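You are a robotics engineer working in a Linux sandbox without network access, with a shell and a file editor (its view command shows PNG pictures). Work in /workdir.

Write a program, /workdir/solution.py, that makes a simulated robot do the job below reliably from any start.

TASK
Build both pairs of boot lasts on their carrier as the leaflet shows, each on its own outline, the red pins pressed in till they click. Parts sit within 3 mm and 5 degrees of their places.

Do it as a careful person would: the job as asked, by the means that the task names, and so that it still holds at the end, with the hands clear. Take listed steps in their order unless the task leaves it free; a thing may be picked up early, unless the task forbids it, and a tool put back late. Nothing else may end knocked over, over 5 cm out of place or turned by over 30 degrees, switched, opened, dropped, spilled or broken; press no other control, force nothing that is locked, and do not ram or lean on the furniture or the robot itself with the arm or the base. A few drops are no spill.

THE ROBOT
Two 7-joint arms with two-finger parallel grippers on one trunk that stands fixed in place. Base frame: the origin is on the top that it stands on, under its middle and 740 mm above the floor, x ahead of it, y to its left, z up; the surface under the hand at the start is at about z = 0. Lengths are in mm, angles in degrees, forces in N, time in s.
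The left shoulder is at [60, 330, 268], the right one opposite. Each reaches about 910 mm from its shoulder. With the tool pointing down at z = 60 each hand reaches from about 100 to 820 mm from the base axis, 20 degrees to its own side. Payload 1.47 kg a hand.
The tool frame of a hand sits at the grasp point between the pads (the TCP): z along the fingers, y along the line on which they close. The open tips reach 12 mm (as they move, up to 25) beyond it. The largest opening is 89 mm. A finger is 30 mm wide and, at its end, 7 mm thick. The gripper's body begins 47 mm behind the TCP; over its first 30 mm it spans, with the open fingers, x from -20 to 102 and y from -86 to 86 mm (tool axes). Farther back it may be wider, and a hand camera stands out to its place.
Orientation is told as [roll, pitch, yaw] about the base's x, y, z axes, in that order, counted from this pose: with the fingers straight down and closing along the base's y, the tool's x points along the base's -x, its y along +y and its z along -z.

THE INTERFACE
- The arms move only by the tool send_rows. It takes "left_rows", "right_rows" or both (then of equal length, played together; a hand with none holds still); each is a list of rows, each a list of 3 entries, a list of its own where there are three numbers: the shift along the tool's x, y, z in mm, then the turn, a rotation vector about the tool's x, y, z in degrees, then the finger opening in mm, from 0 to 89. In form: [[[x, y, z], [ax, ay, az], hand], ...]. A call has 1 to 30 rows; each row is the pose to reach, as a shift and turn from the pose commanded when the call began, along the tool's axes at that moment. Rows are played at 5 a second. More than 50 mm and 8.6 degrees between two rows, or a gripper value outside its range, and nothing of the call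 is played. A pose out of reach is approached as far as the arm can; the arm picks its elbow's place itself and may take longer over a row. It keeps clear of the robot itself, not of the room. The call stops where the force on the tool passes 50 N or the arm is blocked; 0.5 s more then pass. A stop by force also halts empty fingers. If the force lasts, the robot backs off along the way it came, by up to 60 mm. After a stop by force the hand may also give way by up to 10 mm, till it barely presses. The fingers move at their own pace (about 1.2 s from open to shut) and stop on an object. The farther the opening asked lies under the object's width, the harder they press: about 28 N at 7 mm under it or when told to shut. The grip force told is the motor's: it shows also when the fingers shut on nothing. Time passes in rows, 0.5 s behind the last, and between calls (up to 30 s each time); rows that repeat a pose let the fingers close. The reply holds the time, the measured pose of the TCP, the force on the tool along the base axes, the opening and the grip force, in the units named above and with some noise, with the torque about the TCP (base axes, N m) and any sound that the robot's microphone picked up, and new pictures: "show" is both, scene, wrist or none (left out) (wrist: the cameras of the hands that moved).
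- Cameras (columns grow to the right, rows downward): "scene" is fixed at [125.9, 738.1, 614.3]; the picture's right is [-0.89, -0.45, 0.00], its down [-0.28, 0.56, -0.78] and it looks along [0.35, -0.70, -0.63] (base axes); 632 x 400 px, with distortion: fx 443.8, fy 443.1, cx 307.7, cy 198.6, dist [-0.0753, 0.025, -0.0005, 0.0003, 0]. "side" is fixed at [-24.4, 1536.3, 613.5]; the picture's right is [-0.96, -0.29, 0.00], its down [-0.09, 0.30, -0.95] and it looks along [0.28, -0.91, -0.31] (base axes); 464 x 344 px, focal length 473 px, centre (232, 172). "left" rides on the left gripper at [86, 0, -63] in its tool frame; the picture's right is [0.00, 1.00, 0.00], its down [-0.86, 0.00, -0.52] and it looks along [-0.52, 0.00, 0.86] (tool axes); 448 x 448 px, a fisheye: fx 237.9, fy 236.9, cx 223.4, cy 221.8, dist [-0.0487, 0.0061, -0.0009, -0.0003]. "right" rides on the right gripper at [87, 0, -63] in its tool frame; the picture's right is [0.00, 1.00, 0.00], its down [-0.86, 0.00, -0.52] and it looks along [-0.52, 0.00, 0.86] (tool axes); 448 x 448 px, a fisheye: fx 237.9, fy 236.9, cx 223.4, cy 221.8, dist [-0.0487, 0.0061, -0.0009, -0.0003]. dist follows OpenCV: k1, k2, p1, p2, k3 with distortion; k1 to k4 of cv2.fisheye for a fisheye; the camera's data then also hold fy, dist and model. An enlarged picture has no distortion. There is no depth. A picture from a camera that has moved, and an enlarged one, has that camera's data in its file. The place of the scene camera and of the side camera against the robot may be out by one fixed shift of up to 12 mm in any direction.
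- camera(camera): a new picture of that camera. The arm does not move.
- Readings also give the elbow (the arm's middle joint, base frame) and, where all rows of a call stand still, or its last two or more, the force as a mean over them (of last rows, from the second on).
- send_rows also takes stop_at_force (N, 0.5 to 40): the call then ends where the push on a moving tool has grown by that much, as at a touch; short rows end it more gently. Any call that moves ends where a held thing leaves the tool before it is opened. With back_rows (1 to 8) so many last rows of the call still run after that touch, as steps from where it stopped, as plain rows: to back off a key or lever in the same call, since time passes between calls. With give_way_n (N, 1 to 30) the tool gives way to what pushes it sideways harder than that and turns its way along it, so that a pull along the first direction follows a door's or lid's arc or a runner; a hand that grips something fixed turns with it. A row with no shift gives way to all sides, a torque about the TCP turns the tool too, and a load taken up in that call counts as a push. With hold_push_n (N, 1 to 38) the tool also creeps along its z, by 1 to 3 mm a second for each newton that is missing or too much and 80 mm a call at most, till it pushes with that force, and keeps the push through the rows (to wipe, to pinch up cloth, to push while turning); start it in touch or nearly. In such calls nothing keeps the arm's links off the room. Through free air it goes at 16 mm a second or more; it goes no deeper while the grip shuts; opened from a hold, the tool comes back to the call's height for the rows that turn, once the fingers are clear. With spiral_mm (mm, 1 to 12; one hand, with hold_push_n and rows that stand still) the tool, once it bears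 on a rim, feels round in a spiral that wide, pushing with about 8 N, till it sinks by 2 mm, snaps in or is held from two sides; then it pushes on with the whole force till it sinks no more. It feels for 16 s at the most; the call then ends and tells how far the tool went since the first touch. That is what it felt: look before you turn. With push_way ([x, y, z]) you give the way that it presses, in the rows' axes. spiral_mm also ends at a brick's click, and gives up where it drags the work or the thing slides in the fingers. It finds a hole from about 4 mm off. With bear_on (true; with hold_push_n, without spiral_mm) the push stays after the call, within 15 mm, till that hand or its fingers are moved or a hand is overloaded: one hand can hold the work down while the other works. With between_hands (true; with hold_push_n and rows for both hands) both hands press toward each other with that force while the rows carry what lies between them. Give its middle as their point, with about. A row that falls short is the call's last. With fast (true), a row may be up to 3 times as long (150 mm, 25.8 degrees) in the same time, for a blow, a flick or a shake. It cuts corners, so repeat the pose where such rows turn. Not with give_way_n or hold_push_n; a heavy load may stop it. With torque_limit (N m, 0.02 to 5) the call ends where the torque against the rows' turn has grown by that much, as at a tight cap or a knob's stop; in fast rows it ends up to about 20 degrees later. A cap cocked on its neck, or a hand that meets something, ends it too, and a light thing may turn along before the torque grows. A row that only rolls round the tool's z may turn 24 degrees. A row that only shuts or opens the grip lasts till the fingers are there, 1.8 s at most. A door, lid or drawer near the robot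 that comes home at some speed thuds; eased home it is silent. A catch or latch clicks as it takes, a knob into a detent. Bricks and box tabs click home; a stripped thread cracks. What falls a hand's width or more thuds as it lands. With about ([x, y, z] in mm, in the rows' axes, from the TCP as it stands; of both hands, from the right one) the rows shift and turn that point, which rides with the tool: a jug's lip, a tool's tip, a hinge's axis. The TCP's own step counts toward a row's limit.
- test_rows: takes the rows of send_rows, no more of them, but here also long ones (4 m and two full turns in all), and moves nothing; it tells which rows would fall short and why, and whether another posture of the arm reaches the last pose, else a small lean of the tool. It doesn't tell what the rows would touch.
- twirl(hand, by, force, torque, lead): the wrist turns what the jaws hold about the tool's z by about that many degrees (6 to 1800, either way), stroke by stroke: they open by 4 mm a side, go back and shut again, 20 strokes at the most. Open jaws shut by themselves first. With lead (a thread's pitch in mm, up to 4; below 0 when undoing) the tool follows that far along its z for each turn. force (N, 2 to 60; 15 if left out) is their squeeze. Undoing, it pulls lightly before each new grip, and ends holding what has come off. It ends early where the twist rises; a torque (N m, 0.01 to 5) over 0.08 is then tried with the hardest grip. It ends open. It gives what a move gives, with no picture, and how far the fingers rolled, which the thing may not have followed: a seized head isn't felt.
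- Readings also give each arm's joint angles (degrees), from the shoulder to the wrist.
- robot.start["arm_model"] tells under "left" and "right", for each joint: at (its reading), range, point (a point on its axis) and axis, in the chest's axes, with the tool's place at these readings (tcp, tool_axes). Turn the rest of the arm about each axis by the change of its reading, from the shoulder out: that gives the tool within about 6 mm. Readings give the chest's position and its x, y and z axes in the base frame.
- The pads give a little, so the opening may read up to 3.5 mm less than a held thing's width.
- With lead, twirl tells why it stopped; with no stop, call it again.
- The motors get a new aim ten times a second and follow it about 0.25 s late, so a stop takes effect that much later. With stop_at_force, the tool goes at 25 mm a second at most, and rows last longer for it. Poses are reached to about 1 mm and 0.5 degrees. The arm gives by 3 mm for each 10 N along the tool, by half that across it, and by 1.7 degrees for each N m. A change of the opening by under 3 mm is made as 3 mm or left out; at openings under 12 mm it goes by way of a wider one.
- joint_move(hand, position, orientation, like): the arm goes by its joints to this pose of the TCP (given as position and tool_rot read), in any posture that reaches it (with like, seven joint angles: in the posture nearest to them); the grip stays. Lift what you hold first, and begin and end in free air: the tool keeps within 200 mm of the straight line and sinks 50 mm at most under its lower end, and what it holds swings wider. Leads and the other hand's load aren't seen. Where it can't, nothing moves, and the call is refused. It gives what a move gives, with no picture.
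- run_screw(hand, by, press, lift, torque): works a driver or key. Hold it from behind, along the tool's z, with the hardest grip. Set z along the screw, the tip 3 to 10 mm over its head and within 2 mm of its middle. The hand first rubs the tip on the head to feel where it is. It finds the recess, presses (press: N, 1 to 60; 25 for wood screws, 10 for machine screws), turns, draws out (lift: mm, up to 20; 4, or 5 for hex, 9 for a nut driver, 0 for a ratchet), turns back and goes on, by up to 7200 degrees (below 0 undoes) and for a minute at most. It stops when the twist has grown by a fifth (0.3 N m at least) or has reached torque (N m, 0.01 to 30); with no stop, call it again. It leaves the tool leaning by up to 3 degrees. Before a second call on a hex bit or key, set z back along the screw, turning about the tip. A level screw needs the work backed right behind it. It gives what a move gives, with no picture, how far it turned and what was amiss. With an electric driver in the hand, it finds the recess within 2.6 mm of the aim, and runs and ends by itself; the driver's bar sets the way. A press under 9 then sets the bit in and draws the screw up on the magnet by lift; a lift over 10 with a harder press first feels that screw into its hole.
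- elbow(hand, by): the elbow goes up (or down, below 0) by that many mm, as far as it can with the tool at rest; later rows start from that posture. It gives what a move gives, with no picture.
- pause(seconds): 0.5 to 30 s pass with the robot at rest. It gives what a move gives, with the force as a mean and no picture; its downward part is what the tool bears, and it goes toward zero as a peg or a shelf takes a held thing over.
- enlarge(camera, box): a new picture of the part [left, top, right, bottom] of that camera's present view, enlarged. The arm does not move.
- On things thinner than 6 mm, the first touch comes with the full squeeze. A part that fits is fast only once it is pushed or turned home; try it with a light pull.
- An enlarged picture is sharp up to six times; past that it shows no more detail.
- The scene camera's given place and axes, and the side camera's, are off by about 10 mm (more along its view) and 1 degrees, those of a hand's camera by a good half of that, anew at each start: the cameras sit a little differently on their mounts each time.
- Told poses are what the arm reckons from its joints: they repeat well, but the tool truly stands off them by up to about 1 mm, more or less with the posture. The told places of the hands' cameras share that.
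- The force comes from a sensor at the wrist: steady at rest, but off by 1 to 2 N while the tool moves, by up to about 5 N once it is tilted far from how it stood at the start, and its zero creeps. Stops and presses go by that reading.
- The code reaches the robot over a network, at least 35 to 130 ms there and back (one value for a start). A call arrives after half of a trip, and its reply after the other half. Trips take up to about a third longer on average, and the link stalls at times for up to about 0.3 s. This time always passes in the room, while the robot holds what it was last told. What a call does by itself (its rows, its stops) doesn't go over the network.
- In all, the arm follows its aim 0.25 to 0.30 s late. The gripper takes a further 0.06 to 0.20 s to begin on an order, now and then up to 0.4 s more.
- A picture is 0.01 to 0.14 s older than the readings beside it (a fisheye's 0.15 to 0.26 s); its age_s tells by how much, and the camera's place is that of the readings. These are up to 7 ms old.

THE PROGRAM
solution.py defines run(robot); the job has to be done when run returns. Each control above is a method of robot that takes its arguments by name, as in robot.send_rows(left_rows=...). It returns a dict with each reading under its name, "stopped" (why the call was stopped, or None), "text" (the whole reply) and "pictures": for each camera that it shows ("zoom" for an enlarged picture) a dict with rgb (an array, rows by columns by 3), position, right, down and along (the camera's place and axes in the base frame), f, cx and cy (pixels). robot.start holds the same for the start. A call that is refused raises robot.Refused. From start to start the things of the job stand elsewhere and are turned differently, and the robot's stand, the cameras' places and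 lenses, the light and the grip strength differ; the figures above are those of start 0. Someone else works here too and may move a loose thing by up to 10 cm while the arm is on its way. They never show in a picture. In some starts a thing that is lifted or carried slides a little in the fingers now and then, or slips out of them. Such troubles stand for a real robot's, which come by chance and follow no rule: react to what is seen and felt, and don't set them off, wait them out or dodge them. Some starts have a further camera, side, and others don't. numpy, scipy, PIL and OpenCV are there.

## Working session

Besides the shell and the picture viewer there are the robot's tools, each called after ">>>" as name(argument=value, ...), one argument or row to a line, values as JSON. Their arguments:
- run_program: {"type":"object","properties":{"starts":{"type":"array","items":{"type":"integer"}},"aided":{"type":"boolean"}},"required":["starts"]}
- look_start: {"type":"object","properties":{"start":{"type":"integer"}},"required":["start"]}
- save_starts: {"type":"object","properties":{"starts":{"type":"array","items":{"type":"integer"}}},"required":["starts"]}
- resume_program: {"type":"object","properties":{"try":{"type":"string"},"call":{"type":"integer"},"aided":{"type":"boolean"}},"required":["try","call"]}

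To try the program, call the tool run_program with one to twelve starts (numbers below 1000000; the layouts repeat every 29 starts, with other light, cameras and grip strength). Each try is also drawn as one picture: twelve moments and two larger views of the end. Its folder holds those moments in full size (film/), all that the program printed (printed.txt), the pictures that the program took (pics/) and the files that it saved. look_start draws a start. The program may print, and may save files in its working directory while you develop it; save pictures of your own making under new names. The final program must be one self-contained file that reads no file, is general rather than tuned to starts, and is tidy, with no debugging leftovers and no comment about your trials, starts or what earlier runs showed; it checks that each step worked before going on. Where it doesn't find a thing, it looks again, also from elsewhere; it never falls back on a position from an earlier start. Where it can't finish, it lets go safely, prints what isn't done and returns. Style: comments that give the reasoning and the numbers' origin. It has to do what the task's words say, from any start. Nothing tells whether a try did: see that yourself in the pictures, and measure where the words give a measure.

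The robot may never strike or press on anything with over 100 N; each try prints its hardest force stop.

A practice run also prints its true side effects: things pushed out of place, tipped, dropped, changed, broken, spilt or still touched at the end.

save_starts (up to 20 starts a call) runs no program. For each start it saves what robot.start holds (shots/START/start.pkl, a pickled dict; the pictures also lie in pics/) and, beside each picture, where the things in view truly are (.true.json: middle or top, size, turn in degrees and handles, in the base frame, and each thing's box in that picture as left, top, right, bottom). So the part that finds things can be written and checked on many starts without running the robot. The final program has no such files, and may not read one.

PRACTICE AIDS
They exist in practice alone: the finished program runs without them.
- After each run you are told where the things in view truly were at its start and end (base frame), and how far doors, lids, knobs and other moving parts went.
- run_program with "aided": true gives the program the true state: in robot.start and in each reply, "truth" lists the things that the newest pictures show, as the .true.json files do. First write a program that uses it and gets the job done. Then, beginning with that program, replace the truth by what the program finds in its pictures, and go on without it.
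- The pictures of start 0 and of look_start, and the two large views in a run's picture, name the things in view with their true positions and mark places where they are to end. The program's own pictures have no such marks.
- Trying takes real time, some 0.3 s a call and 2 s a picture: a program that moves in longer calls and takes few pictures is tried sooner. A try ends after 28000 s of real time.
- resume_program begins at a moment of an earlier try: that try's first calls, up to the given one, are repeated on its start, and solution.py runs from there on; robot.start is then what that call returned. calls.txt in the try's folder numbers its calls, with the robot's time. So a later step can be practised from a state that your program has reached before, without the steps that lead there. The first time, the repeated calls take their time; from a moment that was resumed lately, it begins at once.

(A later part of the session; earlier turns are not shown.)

```bash
cd /workdir && ls -la . src dev data && cat src/a_shapes.py
```

```text
.:
total 48
drwxr-xr-x  9 agent agent 4096 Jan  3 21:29 .
drwxr-xr-x 22 root  root  4096 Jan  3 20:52 ..
drwxr-xr-x  2 agent agent 4096 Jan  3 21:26 data
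drwxr-xr-x  2 agent agent 4096 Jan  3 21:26 dev
-rw-r--r--  1 agent agent  570 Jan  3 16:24 mont.py
drwxr-xr-x  2 agent agent 4096 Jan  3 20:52 pics
drwxr-xr-x  7 agent agent 4096 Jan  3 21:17 runs
drwxr-xr-x 51 agent agent 4096 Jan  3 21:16 shots
-rw-r--r--  1 agent agent 5678 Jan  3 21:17 solution.py
drwxr-xr-x  2 agent agent 4096 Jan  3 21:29 src
drwxr-xr-x  3 agent agent 4096 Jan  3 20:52 start0

data:
total 50340
drwxr-xr-x 2 agent agent     4096 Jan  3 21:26 .
drwxr-xr-x 9 agent agent     4096 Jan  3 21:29 ..
-rw-r--r-- 1 agent agent  6000534 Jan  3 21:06 004_start0.pkl
-rw-r--r-- 1 agent agent 16118387 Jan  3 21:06 005_start0.pkl
-rw-r--r-- 1 agent agent 15957793 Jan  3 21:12 006.pkl
-rw-r--r-- 1 agent agent 13349325 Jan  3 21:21 008.pkl
-rw-r--r-- 1 agent agent    93429 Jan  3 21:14 cal1.pkl
-rw-r--r-- 1 agent agent     1628 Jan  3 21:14 cal2.pkl
-rw-r--r-- 1 agent agent     3167 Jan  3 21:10 fit1.pkl
-rw-r--r-- 1 agent agent     2205 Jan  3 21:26 fit2.pkl

dev:
total 80
drwxr-xr-x 2 agent agent 4096 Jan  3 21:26 .
drwxr-xr-x 9 agent agent 4096 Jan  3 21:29 ..
-rw-r--r-- 1 agent agent  341 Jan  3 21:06 cal0.py
-rw-r--r-- 1 agent agent 1937 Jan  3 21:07 cal1.py
-rw-r--r-- 1 agent agent 4556 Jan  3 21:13 cal2.py
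-rw-r--r-- 1 agent agent 3931 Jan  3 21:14 cal3.py
-rw-r--r-- 1 agent agent  857 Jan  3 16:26 e1.py
-rw-r--r-- 1 agent agent 1079 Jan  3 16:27 e2.py
-rw-r--r-- 1 agent agent 1328 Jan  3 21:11 e3.py
-rw-r--r-- 1 agent agent 1738 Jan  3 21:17 e4.py
-rw-r--r-- 1 agent agent 3940 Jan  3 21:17 explib.py
-rw-r--r-- 1 agent agent 3266 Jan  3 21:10 fit1.py
-rw-r--r-- 1 agent agent 4379 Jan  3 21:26 fit2.py
-rw-r--r-- 1 agent agent 5983 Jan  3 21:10 model.py
-rw-r--r-- 1 agent agent 3104 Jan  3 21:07 tri.py
-rw-r--r-- 1 agent agent 2703 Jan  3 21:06 vis.py
-rw-r--r-- 1 agent agent  771 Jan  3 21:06 vw.py

src:
total 40
drwxr-xr-x 2 agent agent  4096 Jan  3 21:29 .
drwxr-xr-x 9 agent agent  4096 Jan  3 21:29 ..
-rw-r--r-- 1 agent agent 18795 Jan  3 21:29 a_shapes.py
-rw-r--r-- 1 agent agent 10008 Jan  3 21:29 b_vision.py
"""Builds two pairs of boot lasts on their carrier, in the leaflet's order.

Heel pieces go onto the pegs, foreparts and instep blocks slide down the heels'
dovetail slots, and the pins are pressed in till they click. The joints have only
0.4 mm of play and 1 to 2 mm of lead-in, so everything is measured by fitting 3D
edge models to enlarged pictures of the hand cameras. The held part and its seat
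are seen by the same camera just before they meet, so that the errors of arm and
camera cancel. Lengths are in mm, angles in degrees, forces in N.
"""
import cv2
import numpy as np
from numpy.linalg import inv, norm
from scipy.optimize import least_squares
from scipy.spatial import ConvexHull
from scipy.spatial.transform import Rotation


# ---------------------------------------------------------------- poses (4 x 4)

def pose(shift=(0, 0, 0), turn=(0, 0, 0)):
    frame = np.eye(4)
    frame[:3, :3] = cv2.Rodrigues(np.radians(np.array(turn, float)))[0]
    frame[:3, 3] = shift
    return frame


def moved(frame, points):
    return np.asarray(points, float) @ frame[:3, :3].T + frame[:3, 3]


def turn_of(frame):
    return Rotation.from_matrix(frame[:3, :3]).as_rotvec(degrees=True)


def heading(frame):
    """Bearing of the frame's x axis, read from its y axis so that a pitch does not upset it."""
    return np.degrees(np.arctan2(-frame[0, 1], frame[1, 1]))


def tilt(frame):
    return np.degrees(np.arccos(np.clip(frame[2, 2], -1, 1)))


def wrapped(angle):
    return (angle + 180) % 360 - 180


def unit(vectors):
    return vectors / (norm(vectors, axis=-1, keepdims=True) + 1e-12)


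def at_height(frame, z):
    return pose((0, 0, z - frame[2, 3])) @ frame


def turned_about(point, turn):
    return pose(point, turn) @ pose(-np.asarray(point, float))


# ---------------------------------------------------------------- shapes
# All sizes were measured in calibrated close-ups. A last's frame has its origin on the
# sole at the heel piece's flat front, x toward the toe and z up. Its three pieces share
# that frame, so a piece is home when its pose equals that of its seat.

# Cross-sections of a right foot: x, half width, sole, top, sideways offset.
SECTIONS = {
    "yellow": np.array([
        [-54, -51.8, -48.1, -42.1, -32.4, -16.2, 0.2, 4.4, 10.4, 16.7, 24.4, 32.4, 42.9, 50.6,
         58.4, 68.6, 77.9, 85.1, 90.8, 94.4],
        [3.45, 7.74, 11.11, 14.05, 15.91, 17.35, 18.43, 18.92, 19.85, 21.09, 22.42, 24.26, 26.56,
         26.16, 25.08, 23.41, 20.76, 17.27, 11.19, 2.22],
        [0] * 13 + [0.7, 1.3, 2.1, 3.4, 5.0, 5.0, 5.0],
        [51.0, 63.4, 70.9, 72.4, 73.33, 73.32, 73.34, 72.38, 67.86, 62.92, 55.59, 47.92, 39.59,
         37.0, 35.2, 32.5, 29.0, 25.4, 19.5, 12.6],
        [0] * 13 + [0.4, 1.6, 4.1, 6.2, 8.5, 10.3, 11.3]]),
    "blue": np.array([
        [-60, -57.6, -53.4, -46.8, -36, -18, 0.2, 4.4, 10.4, 16.7, 24.4, 32.4, 42.9, 52.7,
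         62.6, 75.6, 87.4, 96.6, 103.8, 108.4],
        [3.94, 8.96, 12.51, 15.56, 16.92, 18.33, 19.79, 20.31, 21.36, 22.75, 24.12, 26.16, 28.78,
         28.4, 27.79, 27.36, 24.19, 19.85, 13.32, 3.68],
        [0] * 13 + [1.2, 2.0, 2.8, 3.3, 4.2, 4.9, 4.9],
        [51.3, 64.6, 71.0, 72.4, 73.15, 73.43, 73.07, 72.26, 67.99, 63.05, 55.66, 47.54, 39.58,
         37.5, 36.0, 33.6, 30.2, 26.8, 20.7, 12.9],
        [0] * 13 + [0.7, 2.2, 4.3, 6.5, 8.6, 9.7, 11.0]])}
# Printed outline of a right foot: x, left edge, right edge.
OUTLINES = {
    "yellow": np.array([
        [-54.2, -51.4, -47, -41.1, -33.8, -21, 2.9, 25, 40.1, 52.7, 64.3, 77.7, 85.2, 89.8, 93.9],
        [5.5, 11, 15.1, 17.6, 19.3, 20.6, 22.4, 25.5, 27.4, 28.8, 30.8, 29.8, 27.5, 24, 16.6],
        [-5.5, -11, -15.1, -17.6, -19.3, -20.6, -22.4, -25.5, -27.4, -27.1, -24.8, -17.3, -10.9,
         -4.8, 5.5]]),
    "blue": np.array([
        [-60.2, -57.2, -52.6, -45.9, -39.7, -24.7, 1.8, 33.7, 44.7, 61.5, 79.2, 92, 99.5, 104.4,
         107.8],
        [5.9, 12, 16.4, 19.2, 20.1, 21.5, 23.8, 28.6, 29.6, 31.5, 34.1, 32.3, 29.2, 24.4, 17.2],
        [-5.9, -12, -16.4, -19.2, -20.1, -21.5, -23.8, -28.6, -29.5, -28.3, -25, -17.8, -11.3,
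         -4.1, 4.8]])}
SLOT_BACK, SLOT_WIDE, SLOT_MOUTH = -8.46, 6.48, 4.24        # x, half widths
TENON_BACK, TENON_WIDE, TENON_NECK, TENON_TOP = -7.97, 6.03, 3.73, 69.8
JOINT_GAP = 0.4                                             # x of the faces that meet the heel
DECK_Z, DECK_END = 30.0, 42.95                              # flat on which the instep block rests
LEDGE_Z, LEDGE_START, INSTEP_END = 47.8, 16.57, 42.69       # flat on which the pin's head rests
HOLE_X, HOLE_RADIUS = 26.0, 3.4
PEG_X, PEG_TOP, RING_Z = -30.0, 16.0, 74.36                 # the heel's ring is over its socket
PIN_SHAFT, PIN_LENGTH = 32.0, 47.0
TRAY_Z, CARRIER_Z = 5.0, 12.0                               # their floors, over the table


def segment(a, b, pieces):
    return np.linspace(np.array(a, float), np.array(b, float), pieces + 1)


def circle(x, z, radius, pieces=20):
    """A polygon whose sides touch the circle at their middles."""
    angle = np.linspace(0, 2 * np.pi, pieces + 1)
    radius = radius / np.cos(np.pi / pieces)
    return np.c_[x + radius * np.cos(angle), radius * np.sin(angle), np.full_like(angle, z)]


def evenly(curve, pieces):
    run = np.r_[0, np.cumsum(norm(np.diff(curve, axis=0), axis=1))]
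    marks = np.linspace(0, run[-1], pieces + 1)
    return np.column_stack([np.interp(marks, run, column) for column in curve.T])


class Shape:
    """Sharp edges, a smooth skin (a grid of points) and a test for being inside."""

    def set_edges(self, curves):
        self.edge_points = np.vstack([(c[1:] + c[:-1]) / 2 for c in curves])
        self.edge_ways = unit(np.vstack([np.diff(c, axis=0) for c in curves]))

    def set_skin(self, grid):
        self.skin = grid.reshape(-1, 3)
        self.normals = unit(np.cross(np.gradient(grid, axis=1),
                                     np.gradient(grid, axis=0))).reshape(-1, 3)
        index = np.arange(len(self.skin)).reshape(grid.shape[:2])
        self.links = np.array([np.r_[index[:-1].ravel(), index[:, :-1].ravel()],
                               np.r_[index[1:].ravel(), index[:, 1:].ravel()]])
        sparse = grid[::2, ::2].reshape(-1, 3)
        self.set_cloud(np.vstack([sparse[self.uncut(sparse, 0)], self.edge_points]))

    def set_cloud(self, points):
        self.cloud = points
        self.corners = self.painted = points[ConvexHull(points).vertices]
        self.centre = (points.min(0) + points.max(0)) / 2
        self.radius = norm(points - self.centre, axis=1).max()

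    def uncut(self, points, inset):
        return np.ones(points.shape[:-1], bool)

    def seen(self, points, eye):
        steps = np.r_[np.arange(0.5, 10, 0.7), np.arange(10, 80, 3.0)]
        rays = points[:, None] + unit(eye - points)[:, None] * steps[:, None]
        return ~self.solid(rays, 0.15).any(1)

    def contour(self, eye):
        """Points and directions of the sharp edges and the silhouette in view of the eye."""
        facing = ((eye - self.skin) * self.normals).sum(1)
        a, b = self.links[:, facing[self.links[0]] * facing[self.links[1]] < 0]
        share = (facing[a] / (facing[a] - facing[b]))[:, None]
        rim = self.skin[a] + (self.skin[b] - self.skin[a]) * share
        normals = self.normals[a] + (self.normals[b] - self.normals[a]) * share
        smooth = self.uncut(rim, 0.3) & self.seen(rim + 0.3 * normals, eye)
        sharp = self.seen(self.edge_points, eye)
        return (np.vstack([self.edge_points[sharp], rim[smooth]]),
                np.vstack([self.edge_ways[sharp], unit(np.cross(normals, eye - rim))[smooth]]))


class Piece(Shape):
    """A heel piece, forepart or instep block: a stretch of the last, cut by planes."""

    def __init__(self, kind, colour, foot=""):
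        self.kind, self.colour = kind, colour
        self.name = " ".join(filter(None, (colour, foot, kind)))
        self.table = SECTIONS[colour] * np.c_[[1, 1, 1, 1, -1 if foot == "left" else 1]]
        if kind == "heel piece":
            self.span, rows, curves = (self.table[0, 0], 0), 40, self.heel_edges()
        elif kind == "forepart":
            self.span, rows, curves = (JOINT_GAP, self.table[0, -1]), 60, self.forepart_edges()
        else:
            self.span, rows, curves = (JOINT_GAP, INSTEP_END), 25, self.instep_edges()
        self.set_edges(curves)
        x = np.linspace(self.span[0] + 0.01, self.span[1] - 0.01, rows)[:, None]
        angle = np.linspace(-np.pi / 2, 1.5 * np.pi, 81)
        level = np.sin(angle) / np.cbrt(abs(np.sin(angle)) ** 3 + abs(np.cos(angle)) ** 3)
        half, sole, top, offset = self.section(x)
        y = offset + np.sign(np.cos(angle)) * half * self.profile(level)
        self.set_skin(np.dstack(np.broadcast_arrays(x, y, sole + (top - sole) * (1 + level) / 2)))

    def section(self, x):
        return [np.interp(x, self.table[0], row) for row in self.table[1:]]

    @staticmethod
    def profile(level):
        """Relative width from sole (-1) to top (1): a superellipse that narrows upward."""
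        level = np.clip(level, -1, 1)
        power = np.where(level > 0, 4.31, 8.02)
        return ((1 - abs(level) ** power) ** (1 / power)
                * (1 - 0.222 * level - 0.17 * np.minimum(level, 0) ** 2))

    def half_width(self, x, z):
        half, sole, top, _ = self.section(x)
        return half * self.profile(2 * (z - sole) / (top - sole) - 1)

    def flank(self, x, z):
        return np.stack(np.broadcast_arrays(x, self.half_width(x, z), z), -1)

    def roof(self, x, y):
        half, sole, top, _ = self.section(x)
        level = np.cos(np.linspace(0, 1.2, 200))
        return sole + (top - sole) * (1 + np.interp(y, half * self.profile(level), level)) / 2

    def upright_cut(self, x, low, high, pieces):
        z = low + (high - low) * (1 - np.cos(np.linspace(0, np.pi, 200))) / 2
        return evenly(self.flank(x, z), pieces)

    def level_cut(self, start, end, z, pieces):
        x = start + (end - start) * np.sin(np.linspace(0, np.pi / 2, 200))
        return evenly(self.flank(x, z), pieces)

    @staticmethod
    def mirrored(curves):
        return curves + [curve * (1, -1, 1) for curve in curves]

    def tenon_edges(self, low, high):
        neck, back = (JOINT_GAP, TENON_NECK), (TENON_BACK, TENON_WIDE)
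        return [segment((*neck, high), (*back, high), 5),
                segment((TENON_BACK, 0, high), (*back, high), 4),
                segment((*back, low + 4), (*back, high), 12),       # the lowest 4 mm taper
                segment((*neck, low + 4), (*neck, high), 12),
                segment((*neck, DECK_Z), self.flank(JOINT_GAP, DECK_Z), 8)]

    def heel_edges(self):
        mouth = (0, SLOT_MOUTH, self.roof(0, SLOT_MOUTH))
        back = (SLOT_BACK, SLOT_WIDE, self.roof(SLOT_BACK, SLOT_WIDE))
        return [circle(PEG_X, RING_Z, 5.95), circle(PEG_X, RING_Z, 3.9)] + self.mirrored([
            self.upright_cut(0, 0.01, mouth[2], 42),
            segment((0, SLOT_MOUTH, 0), self.flank(0, 0.01), 3),
            segment((SLOT_BACK, 0, 0), (SLOT_BACK, SLOT_MOUTH, 0), 3),
            segment((0, SLOT_MOUTH, 0), mouth, 25),
            segment(mouth, back, 5),
            segment(back, (SLOT_BACK, 0, self.roof(SLOT_BACK, 0)), 4)])

    def forepart_edges(self):
        return [circle(HOLE_X, DECK_Z, HOLE_RADIUS)] + self.mirrored([
            self.upright_cut(JOINT_GAP, 0, DECK_Z, 20),
            self.level_cut(JOINT_GAP, DECK_END, DECK_Z, 20),
            self.upright_cut(DECK_END, DECK_Z, self.roof(DECK_END, 0), 14),
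            *self.tenon_edges(0, DECK_Z)])

    def instep_edges(self):
        ledge_end = np.interp(-LEDGE_Z, -self.table[3, 7:], self.table[0, 7:])
        return [circle(HOLE_X, LEDGE_Z, HOLE_RADIUS),
                circle(HOLE_X, DECK_Z, HOLE_RADIUS)] + self.mirrored([
            self.upright_cut(JOINT_GAP, DECK_Z, self.roof(JOINT_GAP, 0), 25),
            self.level_cut(JOINT_GAP, INSTEP_END, DECK_Z, 20),
            self.upright_cut(INSTEP_END, DECK_Z, self.roof(INSTEP_END, 0), 14),
            self.upright_cut(LEDGE_START, LEDGE_Z, self.roof(LEDGE_START, 0), 14),
            self.level_cut(LEDGE_START, ledge_end, LEDGE_Z, 16),
            segment((INSTEP_END, 0, DECK_Z), self.flank(INSTEP_END, DECK_Z), 10),
            segment((LEDGE_START, 0, LEDGE_Z), self.flank(LEDGE_START, LEDGE_Z), 8),
            *self.tenon_edges(DECK_Z, TENON_TOP)])

    def uncut(self, points, inset):
        x, y, z = np.moveaxis(points, -1, 0)
        within = (x > self.span[0] + inset) & (x < self.span[1] - inset)
        if self.kind == "heel piece":
            slot = SLOT_MOUTH + (SLOT_WIDE - SLOT_MOUTH) * x / SLOT_BACK
            return within & ((x < SLOT_BACK - inset) | (abs(y) > slot + inset))
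        if self.kind == "forepart":
            return within & ((x > DECK_END + inset) | (z < DECK_Z - inset))
        return within & (z > DECK_Z + inset) & ((x < LEDGE_START - inset) | (z < LEDGE_Z - inset))

    def solid(self, points, inset):
        x, y, z = np.moveaxis(points, -1, 0)
        half, sole, top, offset = self.section(x)
        level = (2 * z - sole - top) / (top - sole - 4 * inset)
        inside = (self.uncut(points, inset) & (abs(level) < 1)
                  & (abs(y - offset) < half * self.profile(level) - 2 * inset))
        if self.kind != "heel piece":
            low, high = (1, DECK_Z) if self.kind == "forepart" else (DECK_Z + 1, TENON_TOP)
            tenon = np.interp(x, (TENON_BACK, JOINT_GAP), (TENON_WIDE, TENON_NECK))
            inside |= ((x > TENON_BACK + inset) & (x < 1) & (abs(y) < tenon - inset)
                       & (z > low) & (z < high - inset))
        return inside


class Pin(Shape):
    """A 6 mm steel shaft under a 14 mm red head; the origin is at the tip, z toward the head."""
    kind, colour, name = "pin", "red", "red pin"

    def __init__(self):
        self.set_edges([circle(0, PIN_SHAFT, 7, 36), circle(0, 2, 3, 12), circle(0, 0, 1.8, 8)])
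        bend = np.linspace(0.2, np.pi / 2, 5)                # the head's top is rounded by 1.2 mm
        self.z = np.r_[np.linspace(2, 31.9, 15), np.linspace(32, 45.8, 12),
                       45.8 + 1.2 * np.sin(bend), 47.01]
        self.r = np.r_[[3] * 15, [7] * 12, 5.8 + 1.2 * np.cos(bend), 5]
        angle = -np.linspace(0, 2 * np.pi, 37)[::-1]
        self.set_skin(np.dstack(np.broadcast_arrays(
            np.outer(self.r, np.cos(angle)), np.outer(self.r, np.sin(angle)), self.z[:, None])))
        self.painted = self.cloud[self.cloud[:, 2] >= PIN_SHAFT]
        self.centre[:2] = 0

    def solid(self, points, inset):
        x, y, z = np.moveaxis(points, -1, 0)
        return ((z > 1) & (z < PIN_LENGTH - inset)
                & (np.hypot(x, y) < np.interp(z, self.z, self.r) - inset))


class Carrier(Shape):
    """The 330 x 210 plate; the origin is in the middle of its top, y toward the toes."""
    kind, colour, name = "carrier", None, "carrier"
    FEET = (("yellow", "left"), ("yellow", "right"), ("blue", "left"), ("blue", "right"))

    def __init__(self):
        self.seats = [pose((x, -16, 0), (0, 0, 90)) for x in (-120, -40, 40, 120)]
        self.outlines = []
        for seat, (colour, foot) in zip(self.seats, self.FEET):
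            x, one, other = OUTLINES[colour]
            ring = np.c_[np.r_[x, x[::-1], x[0]], np.r_[one, other[::-1], one[0]], np.zeros(31)]
            self.outlines.append((colour, moved(seat, ring * (1, -1 if foot == "left" else 1, 1))))
        self.border = np.array([(-1, -1, 0), (1, -1, 0), (1, 1, 0), (-1, 1, 0), (-1, -1, 0)]
                               ) * (164.4, 104.4, 0)
        self.set_edges([segment(a, b, int(norm(b - a) / 8) + 1)
                        for ring in [self.border] + [ring for _, ring in self.outlines]
                        for a, b in zip(ring, ring[1:])])
        peg = np.mgrid[-10:11:5, -4:5:4, 0:17:4].reshape(3, -1).T + (PEG_X, 0, 0)
        plate = np.mgrid[-165:166:5, -105:106:5, -6:1:6].reshape(3, -1).T
        self.set_cloud(np.vstack([plate] + [moved(seat, peg) for seat in self.seats]))
        self.centre = np.zeros(3)

    def solid(self, points, inset):
        x, y, z = np.moveaxis(points, -1, 0)
        pegs = (abs(x % 80 - 40) < 4) & (abs(y + 46) < 10) & (z < PEG_TOP)
        return (abs(x) < 164) & (abs(y) < 104) & (pegs | (z < -2))

    def contour(self, eye):
        seen = self.seen(self.edge_points, eye)
        return self.edge_points[seen], self.edge_ways[seen]


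class Thing:
    """A shape at a pose in the base frame."""

    def __init__(self, shape, frame):
        self.shape, self.frame = shape, frame

    @property
    def centre(self):
        return moved(self.frame, self.shape.centre)

    @property
    def cloud(self):
        return moved(self.frame, self.shape.cloud)

    def hides(self, points, eye, margin):
        """Which of the points lie behind this thing, grown by the margin."""
        hidden = np.zeros(len(points), bool)
        ways = unit(eye - points)
        along = np.maximum(((self.centre - points) * ways).sum(1), 0)
        reach = min(self.shape.radius, 60)
        near = norm(points + ways * along[:, None] - self.centre, axis=1) < self.shape.radius + 5
        if near.any():
            first = 0 if self.shape.kind == "carrier" else np.maximum(along[near, None] - reach, 0)
            steps = first + np.arange(0, 2 * reach, 3.0)[None]
            rays = points[near, None] + ways[near, None] * steps[..., None]
            hidden[near] = self.shape.solid(moved(inv(self.frame), rays), -margin).any(1)
        return hidden


def fingertip(opening):
    """How far the tips reach beyond the TCP: they swing on links 55 mm long."""
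    return 25.5 - 55 + np.sqrt(55 ** 2 - (opening / 2 - 8.9) ** 2)


def hand_boxes(opening):
    """The hand as boxes (low corner, high corner) in the tool frame."""
    y, tip = opening / 2, fingertip(opening)
    finger = np.array([[(-15, y, tip - 38), (15, y + 7, tip)],                  # pad
                       [(-8, y + 7, tip - 45), (8, y + 14, tip - 8)],           # its backing
                       [(-14, y + 3, tip - 60), (14, y + 19, tip - 38)],        # knuckle
                       [(-7, y + 19, tip - 75), (7, y + 36, tip - 52)],         # outer link
                       [(-7, y + 36, tip - 95), (7, y + 54, tip - 64)]])
    rest = np.array([[(-22, -56, -77), (22, 56, -47)],                          # palm
                     [(-40, -60, -250), (40, 60, -77)],                         # body
                     [(-58, -16, -125), (-30, 16, -76)],                        # box on its back
                     [(72, -16, -103), (116, 16, -62)]])                        # camera
    return np.concatenate([finger, np.sort(finger * (1, -1, 1), axis=1), rest])
```

```bash
cd /workdir && cat src/b_vision.py && cat dev/explib.py && cat dev/vis.py
```

```text
# ---------------------------------------------------------------- pictures

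HUES = {"yellow": (26, 9), "blue": (108, 11), "red": (0, 7)}    # middle, spread (OpenCV's 0..180)


class View:
    """A hand camera's picture, with the poses of camera and tool when it was taken."""

    def __init__(self, picture, tool, mount, opening):
        self.rgb = np.ascontiguousarray(picture["rgb"], np.uint8)
        self.tool, self.frame, self.opening = tool, tool @ mount, opening
        self.eye = self.frame[:3, 3]
        self.focal = np.array([picture["f"], picture.get("fy", picture["f"])])
        self.middle = np.array([picture["cx"], picture["cy"]]) - 0.5    # to pixel indices
        self.fisheye = np.array(picture["dist"]) if picture.get("model") == "fisheye" else None
        self.size = np.array(self.rgb.shape[1::-1])
        self.hsv = cv2.cvtColor(cv2.GaussianBlur(self.rgb, (0, 0), 0.8), cv2.COLOR_RGB2HSV)
        self.blurs, self.masks = {}, {}

    def project(self, points):
        local = (np.asarray(points) - self.eye) @ self.frame[:3, :3]
        if self.fisheye is None:
            return self.middle + self.focal * local[..., :2] / np.maximum(local[..., 2:], 1)
        angle = np.arctan2(norm(local[..., :2], axis=-1), local[..., 2])
        bent = angle * np.polyval(np.r_[self.fisheye[::-1], 1], np.minimum(angle, 1.4) ** 2)
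        return self.middle + self.focal * unit(local[..., :2]) * bent[..., None]

    def on_level(self, pixel, z):
        """The point at height z that shows at this pixel (far off if the ray does not fall)."""
        flat = (np.asarray(pixel, float) - self.middle) / self.focal
        if self.fisheye is not None:
            flat = cv2.fisheye.undistortPoints(flat[None, None], np.eye(3), self.fisheye)[0, 0]
        ray = self.frame[:3, :3] @ np.r_[flat, 1]
        return self.eye + ray * (z - self.eye[2]) / min(ray[2], -1e-3)

    def scale(self, point):
        """Pixels per mm at that point."""
        return self.focal[0] / max((point - self.eye) @ self.frame[:3, 2], 1)

    def contains(self, pixels):
        return ((pixels > 2) & (pixels < self.size - 3)).all(-1)

    def mask(self, colour):
        if colour not in self.masks:
            middle, spread = HUES[colour]
            hue, saturation, value = np.moveaxis(self.hsv.astype(int), -1, 0)
            self.masks[colour] = ((abs((hue - middle + 90) % 180 - 90) <= spread)
                                  & (saturation > 85) & (value > 30)
                                  & (saturation * value > 255 * 20)).astype(np.uint8)
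        return self.masks[colour]

    def blurred(self, sigma):
        sigma = round(sigma * 2) / 2 + 0.2
        if sigma not in self.blurs:
            self.blurs[sigma] = cv2.GaussianBlur(self.rgb.astype(np.float32), (0, 0), sigma)
        return self.blurs[sigma]

    def shows(self, points, others, margin=0.5):
        """Which points are in the picture and hidden neither by the hand nor by other things."""
        clear = self.contains(self.project(points))
        to_tool = inv(self.tool)
        eye = moved(to_tool, self.eye)
        rays = moved(to_tool, points) - eye + 1e-9
        for low, high in hand_boxes(self.opening)[:-1]:
            a, b = (low - 0.7 - eye) / rays, (high + 0.7 - eye) / rays
            enter, leave = np.minimum(a, b).max(1), np.maximum(a, b).min(1)
            clear &= ~((enter < leave) & (enter < 1) & (leave > 0))
        for other in others:
            clear[clear] = ~other.hides(points[clear], self.eye, margin)
        return clear

    def patch(self, points, convex=True):
        """Mask of the area that these points span."""
        ring = np.clip(self.project(points), -5000, 5000).round().astype(np.int32)
        return cv2.fillPoly(np.zeros(self.rgb.shape[:2], np.uint8),
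                            [cv2.convexHull(ring) if convex else ring], 1)

    def nearest_edges(self, pixels, normals, reach, colour):
        """Offset along each normal to the likeliest edge within reach, and a weight for it."""
        step = max(0.5, reach / 8)
        offsets = np.arange(-reach - 2 * step, reach + 2.1 * step, step)
        line = pixels[:, None] + offsets[:, None] * normals[:, None]
        aside = 2 * step * normals[:, None, ::-1] * (-1, 1)
        image = self.blurred(step)
        profile = sum(sample(image, line + k * aside) for k in (-1, 0, 1)) / 3
        slope = norm(profile[:, 2:] - profile[:, :-2], axis=2)
        before, here, after = slope[:, :-2], slope[:, 1:-1], slope[:, 2:]
        offsets = offsets[2:-2]
        merit = np.sqrt(here) * ((here >= before) & (here > after) & (here > 2.5))
        if colour:      # a part's edge has the part's colour on at least one side
            mask = self.mask(colour)
            merit *= (sample(mask, line[:, 2:-2] + (2 + step) * normals[:, None])
                      | sample(mask, line[:, 2:-2] - (2 + step) * normals[:, None]))
        merit *= np.exp(-(offsets / reach) ** 2)
        best = np.arange(len(pixels)), merit.argmax(1)
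        a, b, c = before[best], here[best], after[best]
        found = merit[best] > 0
        offset = offsets[best[1]] + step / 2 * (a - c) / np.minimum(a - 2 * b + c, -1e-6)
        return np.where(found, offset, 0), found * np.clip((b - 2) / 6, 0, 1)


def sample(image, pixels):
    return cv2.remap(image, np.clip(pixels, -9, 9999).astype(np.float32), None, cv2.INTER_LINEAR)


def visible_edges(view, shape, frame, others):
    points, ways = shape.contour(moved(inv(frame), view.eye))
    # The print right beside a part is easily mistaken for that part's own edge.
    clear = view.shows(moved(frame, points), others, 2.5 if shape.kind == "carrier" else 0.5)
    return points[clear], ways[clear]


def fit(view, shape, guess, spread, search, others=()):
    """Draws the shape's edges onto the picture's, from `search` mm off (Gauss-Newton).

    spread: how far the guess may be out, along and about the base axes.
    Returns the pose and the share of the edges in view that were then found in place.
    """
    frame = guess
    scale = view.scale(moved(frame, shape.centre))
    if shape.kind == "carrier":
        scale = view.scale(view.on_level(view.size / 2, CARRIER_Z))
    colour = None if shape.kind == "pin" else shape.colour
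    stiffness = 1 / np.array(spread, float) ** 2
    finest = max(2.5, 0.6 * scale)
    reaches = np.r_[np.geomspace(max(search * scale, finest), finest, 9), finest, finest]
    for count, reach in enumerate(reaches):
        if count % 4 == 0:
            points, ways = visible_edges(view, shape, frame, others)
            if len(points) < 25:
                return guess, 0.0
        world, centre = moved(frame, points), moved(frame, shape.centre)
        pixels = view.project(world)
        normals = unit(view.project(moved(frame, points + 0.01 * ways)) - pixels)[:, ::-1] * (1, -1)
        offset, strength = view.nearest_edges(pixels, normals, reach, colour)
        slide = np.column_stack([((view.project(world + 0.01 * axis) - pixels) * normals).sum(1)
                                 for axis in np.eye(3)]) / 0.01
        jacobian = np.c_[slide, np.radians(np.cross(world - centre, slide))]
        # Neighbouring points err together, so all of them count as some 50 readings.
        weight = strength / (1 + (3 * offset / reach) ** 2) * 50 / len(points) / (reach / 5) ** 2
        astray = np.r_[centre - moved(guess, shape.centre), turn_of(frame @ inv(guess))]
        step = np.linalg.solve(jacobian.T @ (jacobian * weight[:, None]) + np.diag(stiffness),
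                               jacobian.T @ (offset * weight) - stiffness * astray)
        frame = pose(step[:3]) @ turned_about(centre, step[3:]) @ frame
    return frame, float(np.mean((strength > 0.15) & (abs(offset) < 0.55 * finest)))


def find_carrier(view, shape):
    """Rough pose of the carrier, by matching its print to a plan of the table, or None."""
    cell, half = 4, 50
    x, y = np.meshgrid(np.arange(-100, 900, cell), np.arange(-800, 800, cell))
    pixels = view.project(np.dstack([x, y, np.full(x.shape, CARRIER_Z)]))
    plan = sample(np.dstack([view.mask("yellow"), view.mask("blue"),
                             view.hsv[..., 1] > 60]).astype(np.float32), pixels)
    best, best_score = None, 0.45
    for yaw in range(0, 360, 4):
        turn = pose(turn=(0, 0, yaw))
        layers = {name: np.zeros((2 * half + 1,) * 2, np.float32)
                  for name in ("yellow", "blue", "plate")}
        for name, ring in shape.outlines + [("plate", shape.border)]:
            corners = (moved(turn, ring)[:, :2] / cell + half).round().astype(np.int32)
            cv2.fillPoly(layers[name], [corners], 1)
        printed = layers["yellow"] + layers["blue"]
        template = np.dstack([layers["yellow"], layers["blue"], (printed - layers["plate"]) / 2])
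        _, score, _, (column, row) = cv2.minMaxLoc(cv2.matchTemplate(plan, template, cv2.TM_CCORR))
        if score / printed.sum() > best_score:
            best_score = score / printed.sum()
            best = pose((x[0, column + half], y[row + half, 0], CARRIER_Z)) @ turn
    return best


def calibrated(mount, sightings, shape):
    """The camera's true mount and the carrier's pose, from (tool pose, carrier in camera) pairs."""
    first = sightings[0][0] @ mount @ sightings[0][1]
    level = pose((*first[:2, 3], CARRIER_Z), (0, 0, heading(first)))
    marks = shape.edge_points[::12]

    def unpack(v):
        return mount @ pose(v[:3], v[3:6]), level @ pose(v[6:9], v[9:])

    def misfit(v):
        camera, carrier = unpack(v)
        rays = [unit(moved(inv(tool @ camera) @ carrier, marks)) - unit(moved(seen, marks))
                for tool, seen in sightings]
        # Rays count in units of 3 mrad; the carrier lies flat on the table.
        return np.r_[np.ravel(rays) / 0.003, v / (8, 8, 8, 1, 1, 1, 50, 50, 0.5, 0.2, 0.2, 10)]

    result = least_squares(misfit, np.zeros(12))
    return *unpack(result.x), np.sqrt(np.mean(result.fun[:-12] ** 2))


import numpy as np, cv2, pickle, json
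from scipy.spatial.transform import Rotation as Rot
R0=np.diag([-1.,1.,-1.])
def rpy2R(rpy): return Rot.from_euler('xyz',rpy,degrees=True).as_matrix()@R0
def R2rpy(R): return Rot.from_matrix(R@R0.T).as_euler('xyz',degrees=True)
def Rz(a): return Rot.from_euler('z',a,degrees=True).as_matrix()
class Bot:
    def __init__(s,robot):
        s.r=robot; s.last=robot.start; s.log=[]
        s.cmd={h:s.pose(h) for h in('left','right')}
        s.grip={h:89. for h in('left','right')}
        s.mount={}
        for h in('left','right'):
            if h in robot.start.get('pictures',{}):
                p,R=s.pose(h); c=robot.start['pictures'][h]
                s.mount[h]=(R.T@(c['position']-p),R.T@np.array([c['right'],c['down'],c['along']]).T)
                s.intr=c
        s.n=0
    def pose(s,h): return np.array(s.last[h+'_position'],float),rpy2R(s.last[h+'_tool_rot'])
    def move(s,h,p,R=None,grip=None,step=40,astep=8,hold=0,**kw):
        p0,Rs=s.cmd[h]; p=np.array(p,float)
        if R is None: R=Rs
        if grip is not None: s.grip[h]=grip
        rv=Rot.from_matrix(Rs.T@R).as_rotvec(degrees=True)
        n=int(max(1,np.ceil(np.linalg.norm(p-p0)/step),np.ceil(np.linalg.norm(rv)/astep)))
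        way=[(p0+(p-p0)*k/n,Rs@Rot.from_rotvec(rv*k/n,degrees=True).as_matrix()) for k in range(1,n+1)]
        way+=[way[-1]]*hold
        while way:
            ch,way=way[:30],way[30:]
            pc,Rc=s.cmd[h]
            rows=[[(Rc.T@(q-pc)).tolist(),Rot.from_matrix(Rc.T@Q).as_rotvec(degrees=True).tolist(),float(s.grip[h])] for q,Q in ch]
            s.last=s.r.send_rows(**{h+'_rows':rows},**kw)
            s.cmd[h]=ch[-1]
            if s.last['stopped']:
                print('STOP',s.last['stopped']); s.cmd[h]=s.pose(h); break
        return s.last
    def show(s,h,tag=''):
        L=s.last
        print(tag,'t',L['time_s'],'err',np.round(L[h+'_position']-s.cmd[h][0],1),'F',L[h+'_wrist_force'],'w',L[h+'_grip_width'],'gf',L[h+'_grasp_force'])
    def campose(s,h):
        p,R=s.pose(h); return p+R@s.mount[h][0],R@s.mount[h][1]
    def fish(s,h,X):
        c=s.r.start['pictures'][h]; p,R=s.campose(h); q=(np.atleast_2d(X)-p)@R
        r=np.hypot(q[:,0],q[:,1]); th=np.arctan2(r,q[:,2]); k=c['dist']
        td=th*(1+k[0]*th**2+k[1]*th**4+k[2]*th**6+k[3]*th**8)
        return np.c_[c['cx']+c['f']*td*q[:,0]/r,c['cy']+c['fy']*td*q[:,1]/r]
    def save(s,h,r,key,tag):
        pic=dict(r['pictures'][key]); pic['png']=cv2.imencode('.png',pic.pop('rgb'))[1]
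        s.log.append(dict(tag=tag,hand=h,pic=pic,pose=s.pose(h),truth=r.get('truth'),poses={k:s.pose(k) for k in('left','right')},ws={k:s.last[k+'_grip_width'] for k in('left','right')},w=s.last[h+'_grip_width'],joints=s.last[h+'_joint angles']))
    def snap(s,h,tag=''):
        r=s.r.camera(camera=h); s.save(h,r,h,tag)
    def zoom(s,h,X,rad,tag=''):
        from scipy.optimize import least_squares
        c=s.r.start['pictures'][h]; p,R=s.campose(h); q=(np.array(X,float)-p)@R; m=q[:2]/q[2]; k=rad/q[2]
        K=np.array([[c['f'],0,c['cx']],[0,c['fy'],c['cy']],[0,0,1]]); want=np.r_[m-k,m+k]
        def f(b):
            u=cv2.fisheye.undistortPoints(b[[0,1,2,1,0,3,2,3]].reshape(-1,1,2),K,c['dist'])[:,0]; return np.r_[u.min(0),u.max(0)]-want
        u=s.fish(h,np.array(X,float))[0]; box=np.clip(least_squares(f,np.r_[u-20,u+20]).x,0,447)
        r=s.r.enlarge(camera=h,box=[int(round(b)) for b in box]); s.save(h,r,'zoom',tag); return r
    def aim(s,h,X,az,el,d):
        # tool pose that puts the camera at distance d from X, looking along azimuth az, el below the horizon
        a,e=np.radians([az,el]); al=np.array([np.cos(a)*np.cos(e),np.sin(a)*np.cos(e),-np.sin(e)])
        ri=np.array([-np.sin(a),np.cos(a),0]); dn=np.cross(al,ri)
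        Rc=np.c_[ri,dn,al]; R=Rc@s.mount[h][1].T
        return np.array(X)-al*d-R@s.mount[h][0],R
    def dump(s,name='log.pkl'): pickle.dump(s.log,open(name,'wb'))
import pickle,cv2,numpy as np
from scipy.spatial.transform import Rotation as Rot
from scipy.optimize import least_squares
def load(f):
    L=pickle.load(open(f,'rb'))
    for l in L:
        if 'png' in l['pic']: l['pic']['rgb']=cv2.imdecode(l['pic']['png'],1)
    return L
def T(p=(0,0,0),rv=(0,0,0)):
    M=np.eye(4); M[:3,:3]=Rot.from_rotvec(np.array(rv,float),degrees=True).as_matrix(); M[:3,3]=p; return M
def ap(M,X): return np.asarray(X)@M[:3,:3].T+M[:3,3]
inv=np.linalg.inv
class V:
    def __init__(s,l):
        c=l['pic']; s.l=l; s.tag=l['tag']; s.rgb=c['rgb']; s.c=c
        M=np.eye(4); U,_,W=np.linalg.svd(np.array([c['right'],c['down'],c['along']]).T); M[:3,:3]=U@W; M[:3,3]=c['position']; s.told=M; s.M=M
        s.f=np.array([c['f'],c.get('fy',c['f'])]); s.pp=np.array([c['cx'],c['cy']])-0.5; s.k=c['dist'] if c.get('model')=='fisheye' else None
        s.im=cv2.GaussianBlur(s.rgb.astype(np.float32),(0,0),0.7)
    def projc(s,q):
        if s.k is None: return s.pp+s.f*q[...,:2]/q[...,2:]
        r=np.hypot(q[...,0],q[...,1]); th=np.arctan2(r,q[...,2]); k=s.k
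        td=th*(1+k[0]*th**2+k[1]*th**4+k[2]*th**6+k[3]*th**8)
        return s.pp+s.f*q[...,:2]*(td/np.maximum(r,1e-9))[...,None]
    def proj(s,X,M=None): return s.projc(ap(inv(s.M if M is None else M),X))
    def ray(s,uv):
        m=(np.asarray(uv,float)-s.pp)/s.f
        d=np.concatenate([m,np.ones(m.shape[:-1]+(1,))],-1); return d@s.M[:3,:3].T
    def sample(s,uv,im=None):
        uv=uv.astype(np.float32); return cv2.remap(s.im if im is None else im,uv[...,0],uv[...,1],cv2.INTER_LINEAR,borderMode=cv2.BORDER_REPLICATE)
    def edges(s,uv,n,rng,im=None,pol=0):
        t=np.arange(-rng-1,rng+1.01,0.5); tg=np.c_[-n[:,1],n[:,0]]
        P=sum(s.sample(uv[:,None]+t[None,:,None]*n[:,None]+o*tg[:,None],im) for o in(-1,0,1))/3
        if P.ndim==2: P=P[...,None]
        D=P[:,2:]-P[:,:-2]; G=np.linalg.norm(D,axis=2) if not pol else pol*D[...,0]; t=t[1:-1]
        pk=(G[:,1:-1]>=G[:,:-2])&(G[:,1:-1]>G[:,2:]); S=G[:,1:-1]*pk*np.exp(-0.5*(t[1:-1]/(0.7*rng))**2)
        j=S.argmax(1)+1; i=np.arange(len(uv)); a,b,c=G[i,j-1],G[i,j],G[i,j+1]
        off=t[j]+0.25*(a-c)/np.minimum(a-2*b+c,-1e-6)
        H,W=s.rgb.shape[:2]
        ok=(S.max(1)>0)&(uv.min(1)>2)&(uv[:,0]<W-3)&(uv[:,1]<H-3)
        return np.where(ok,off,0),b*ok
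def mont(ims,n,out='/tmp/m.png',tags=None):
    H=max(i.shape[0] for i in ims);W=max(i.shape[1] for i in ims)
    M=np.zeros((H*((len(ims)+n-1)//n),W*n,3),np.uint8)
    for k,i in enumerate(ims):
        M[(k//n)*H:(k//n)*H+i.shape[0],(k%n)*W:(k%n)*W+i.shape[1]]=i
        if tags: cv2.putText(M,str(tags[k]),((k%n)*W+3,(k//n)*H+14),0,0.5,(255,0,255),1)
    cv2.imwrite(out,M[:,:,::-1])
```

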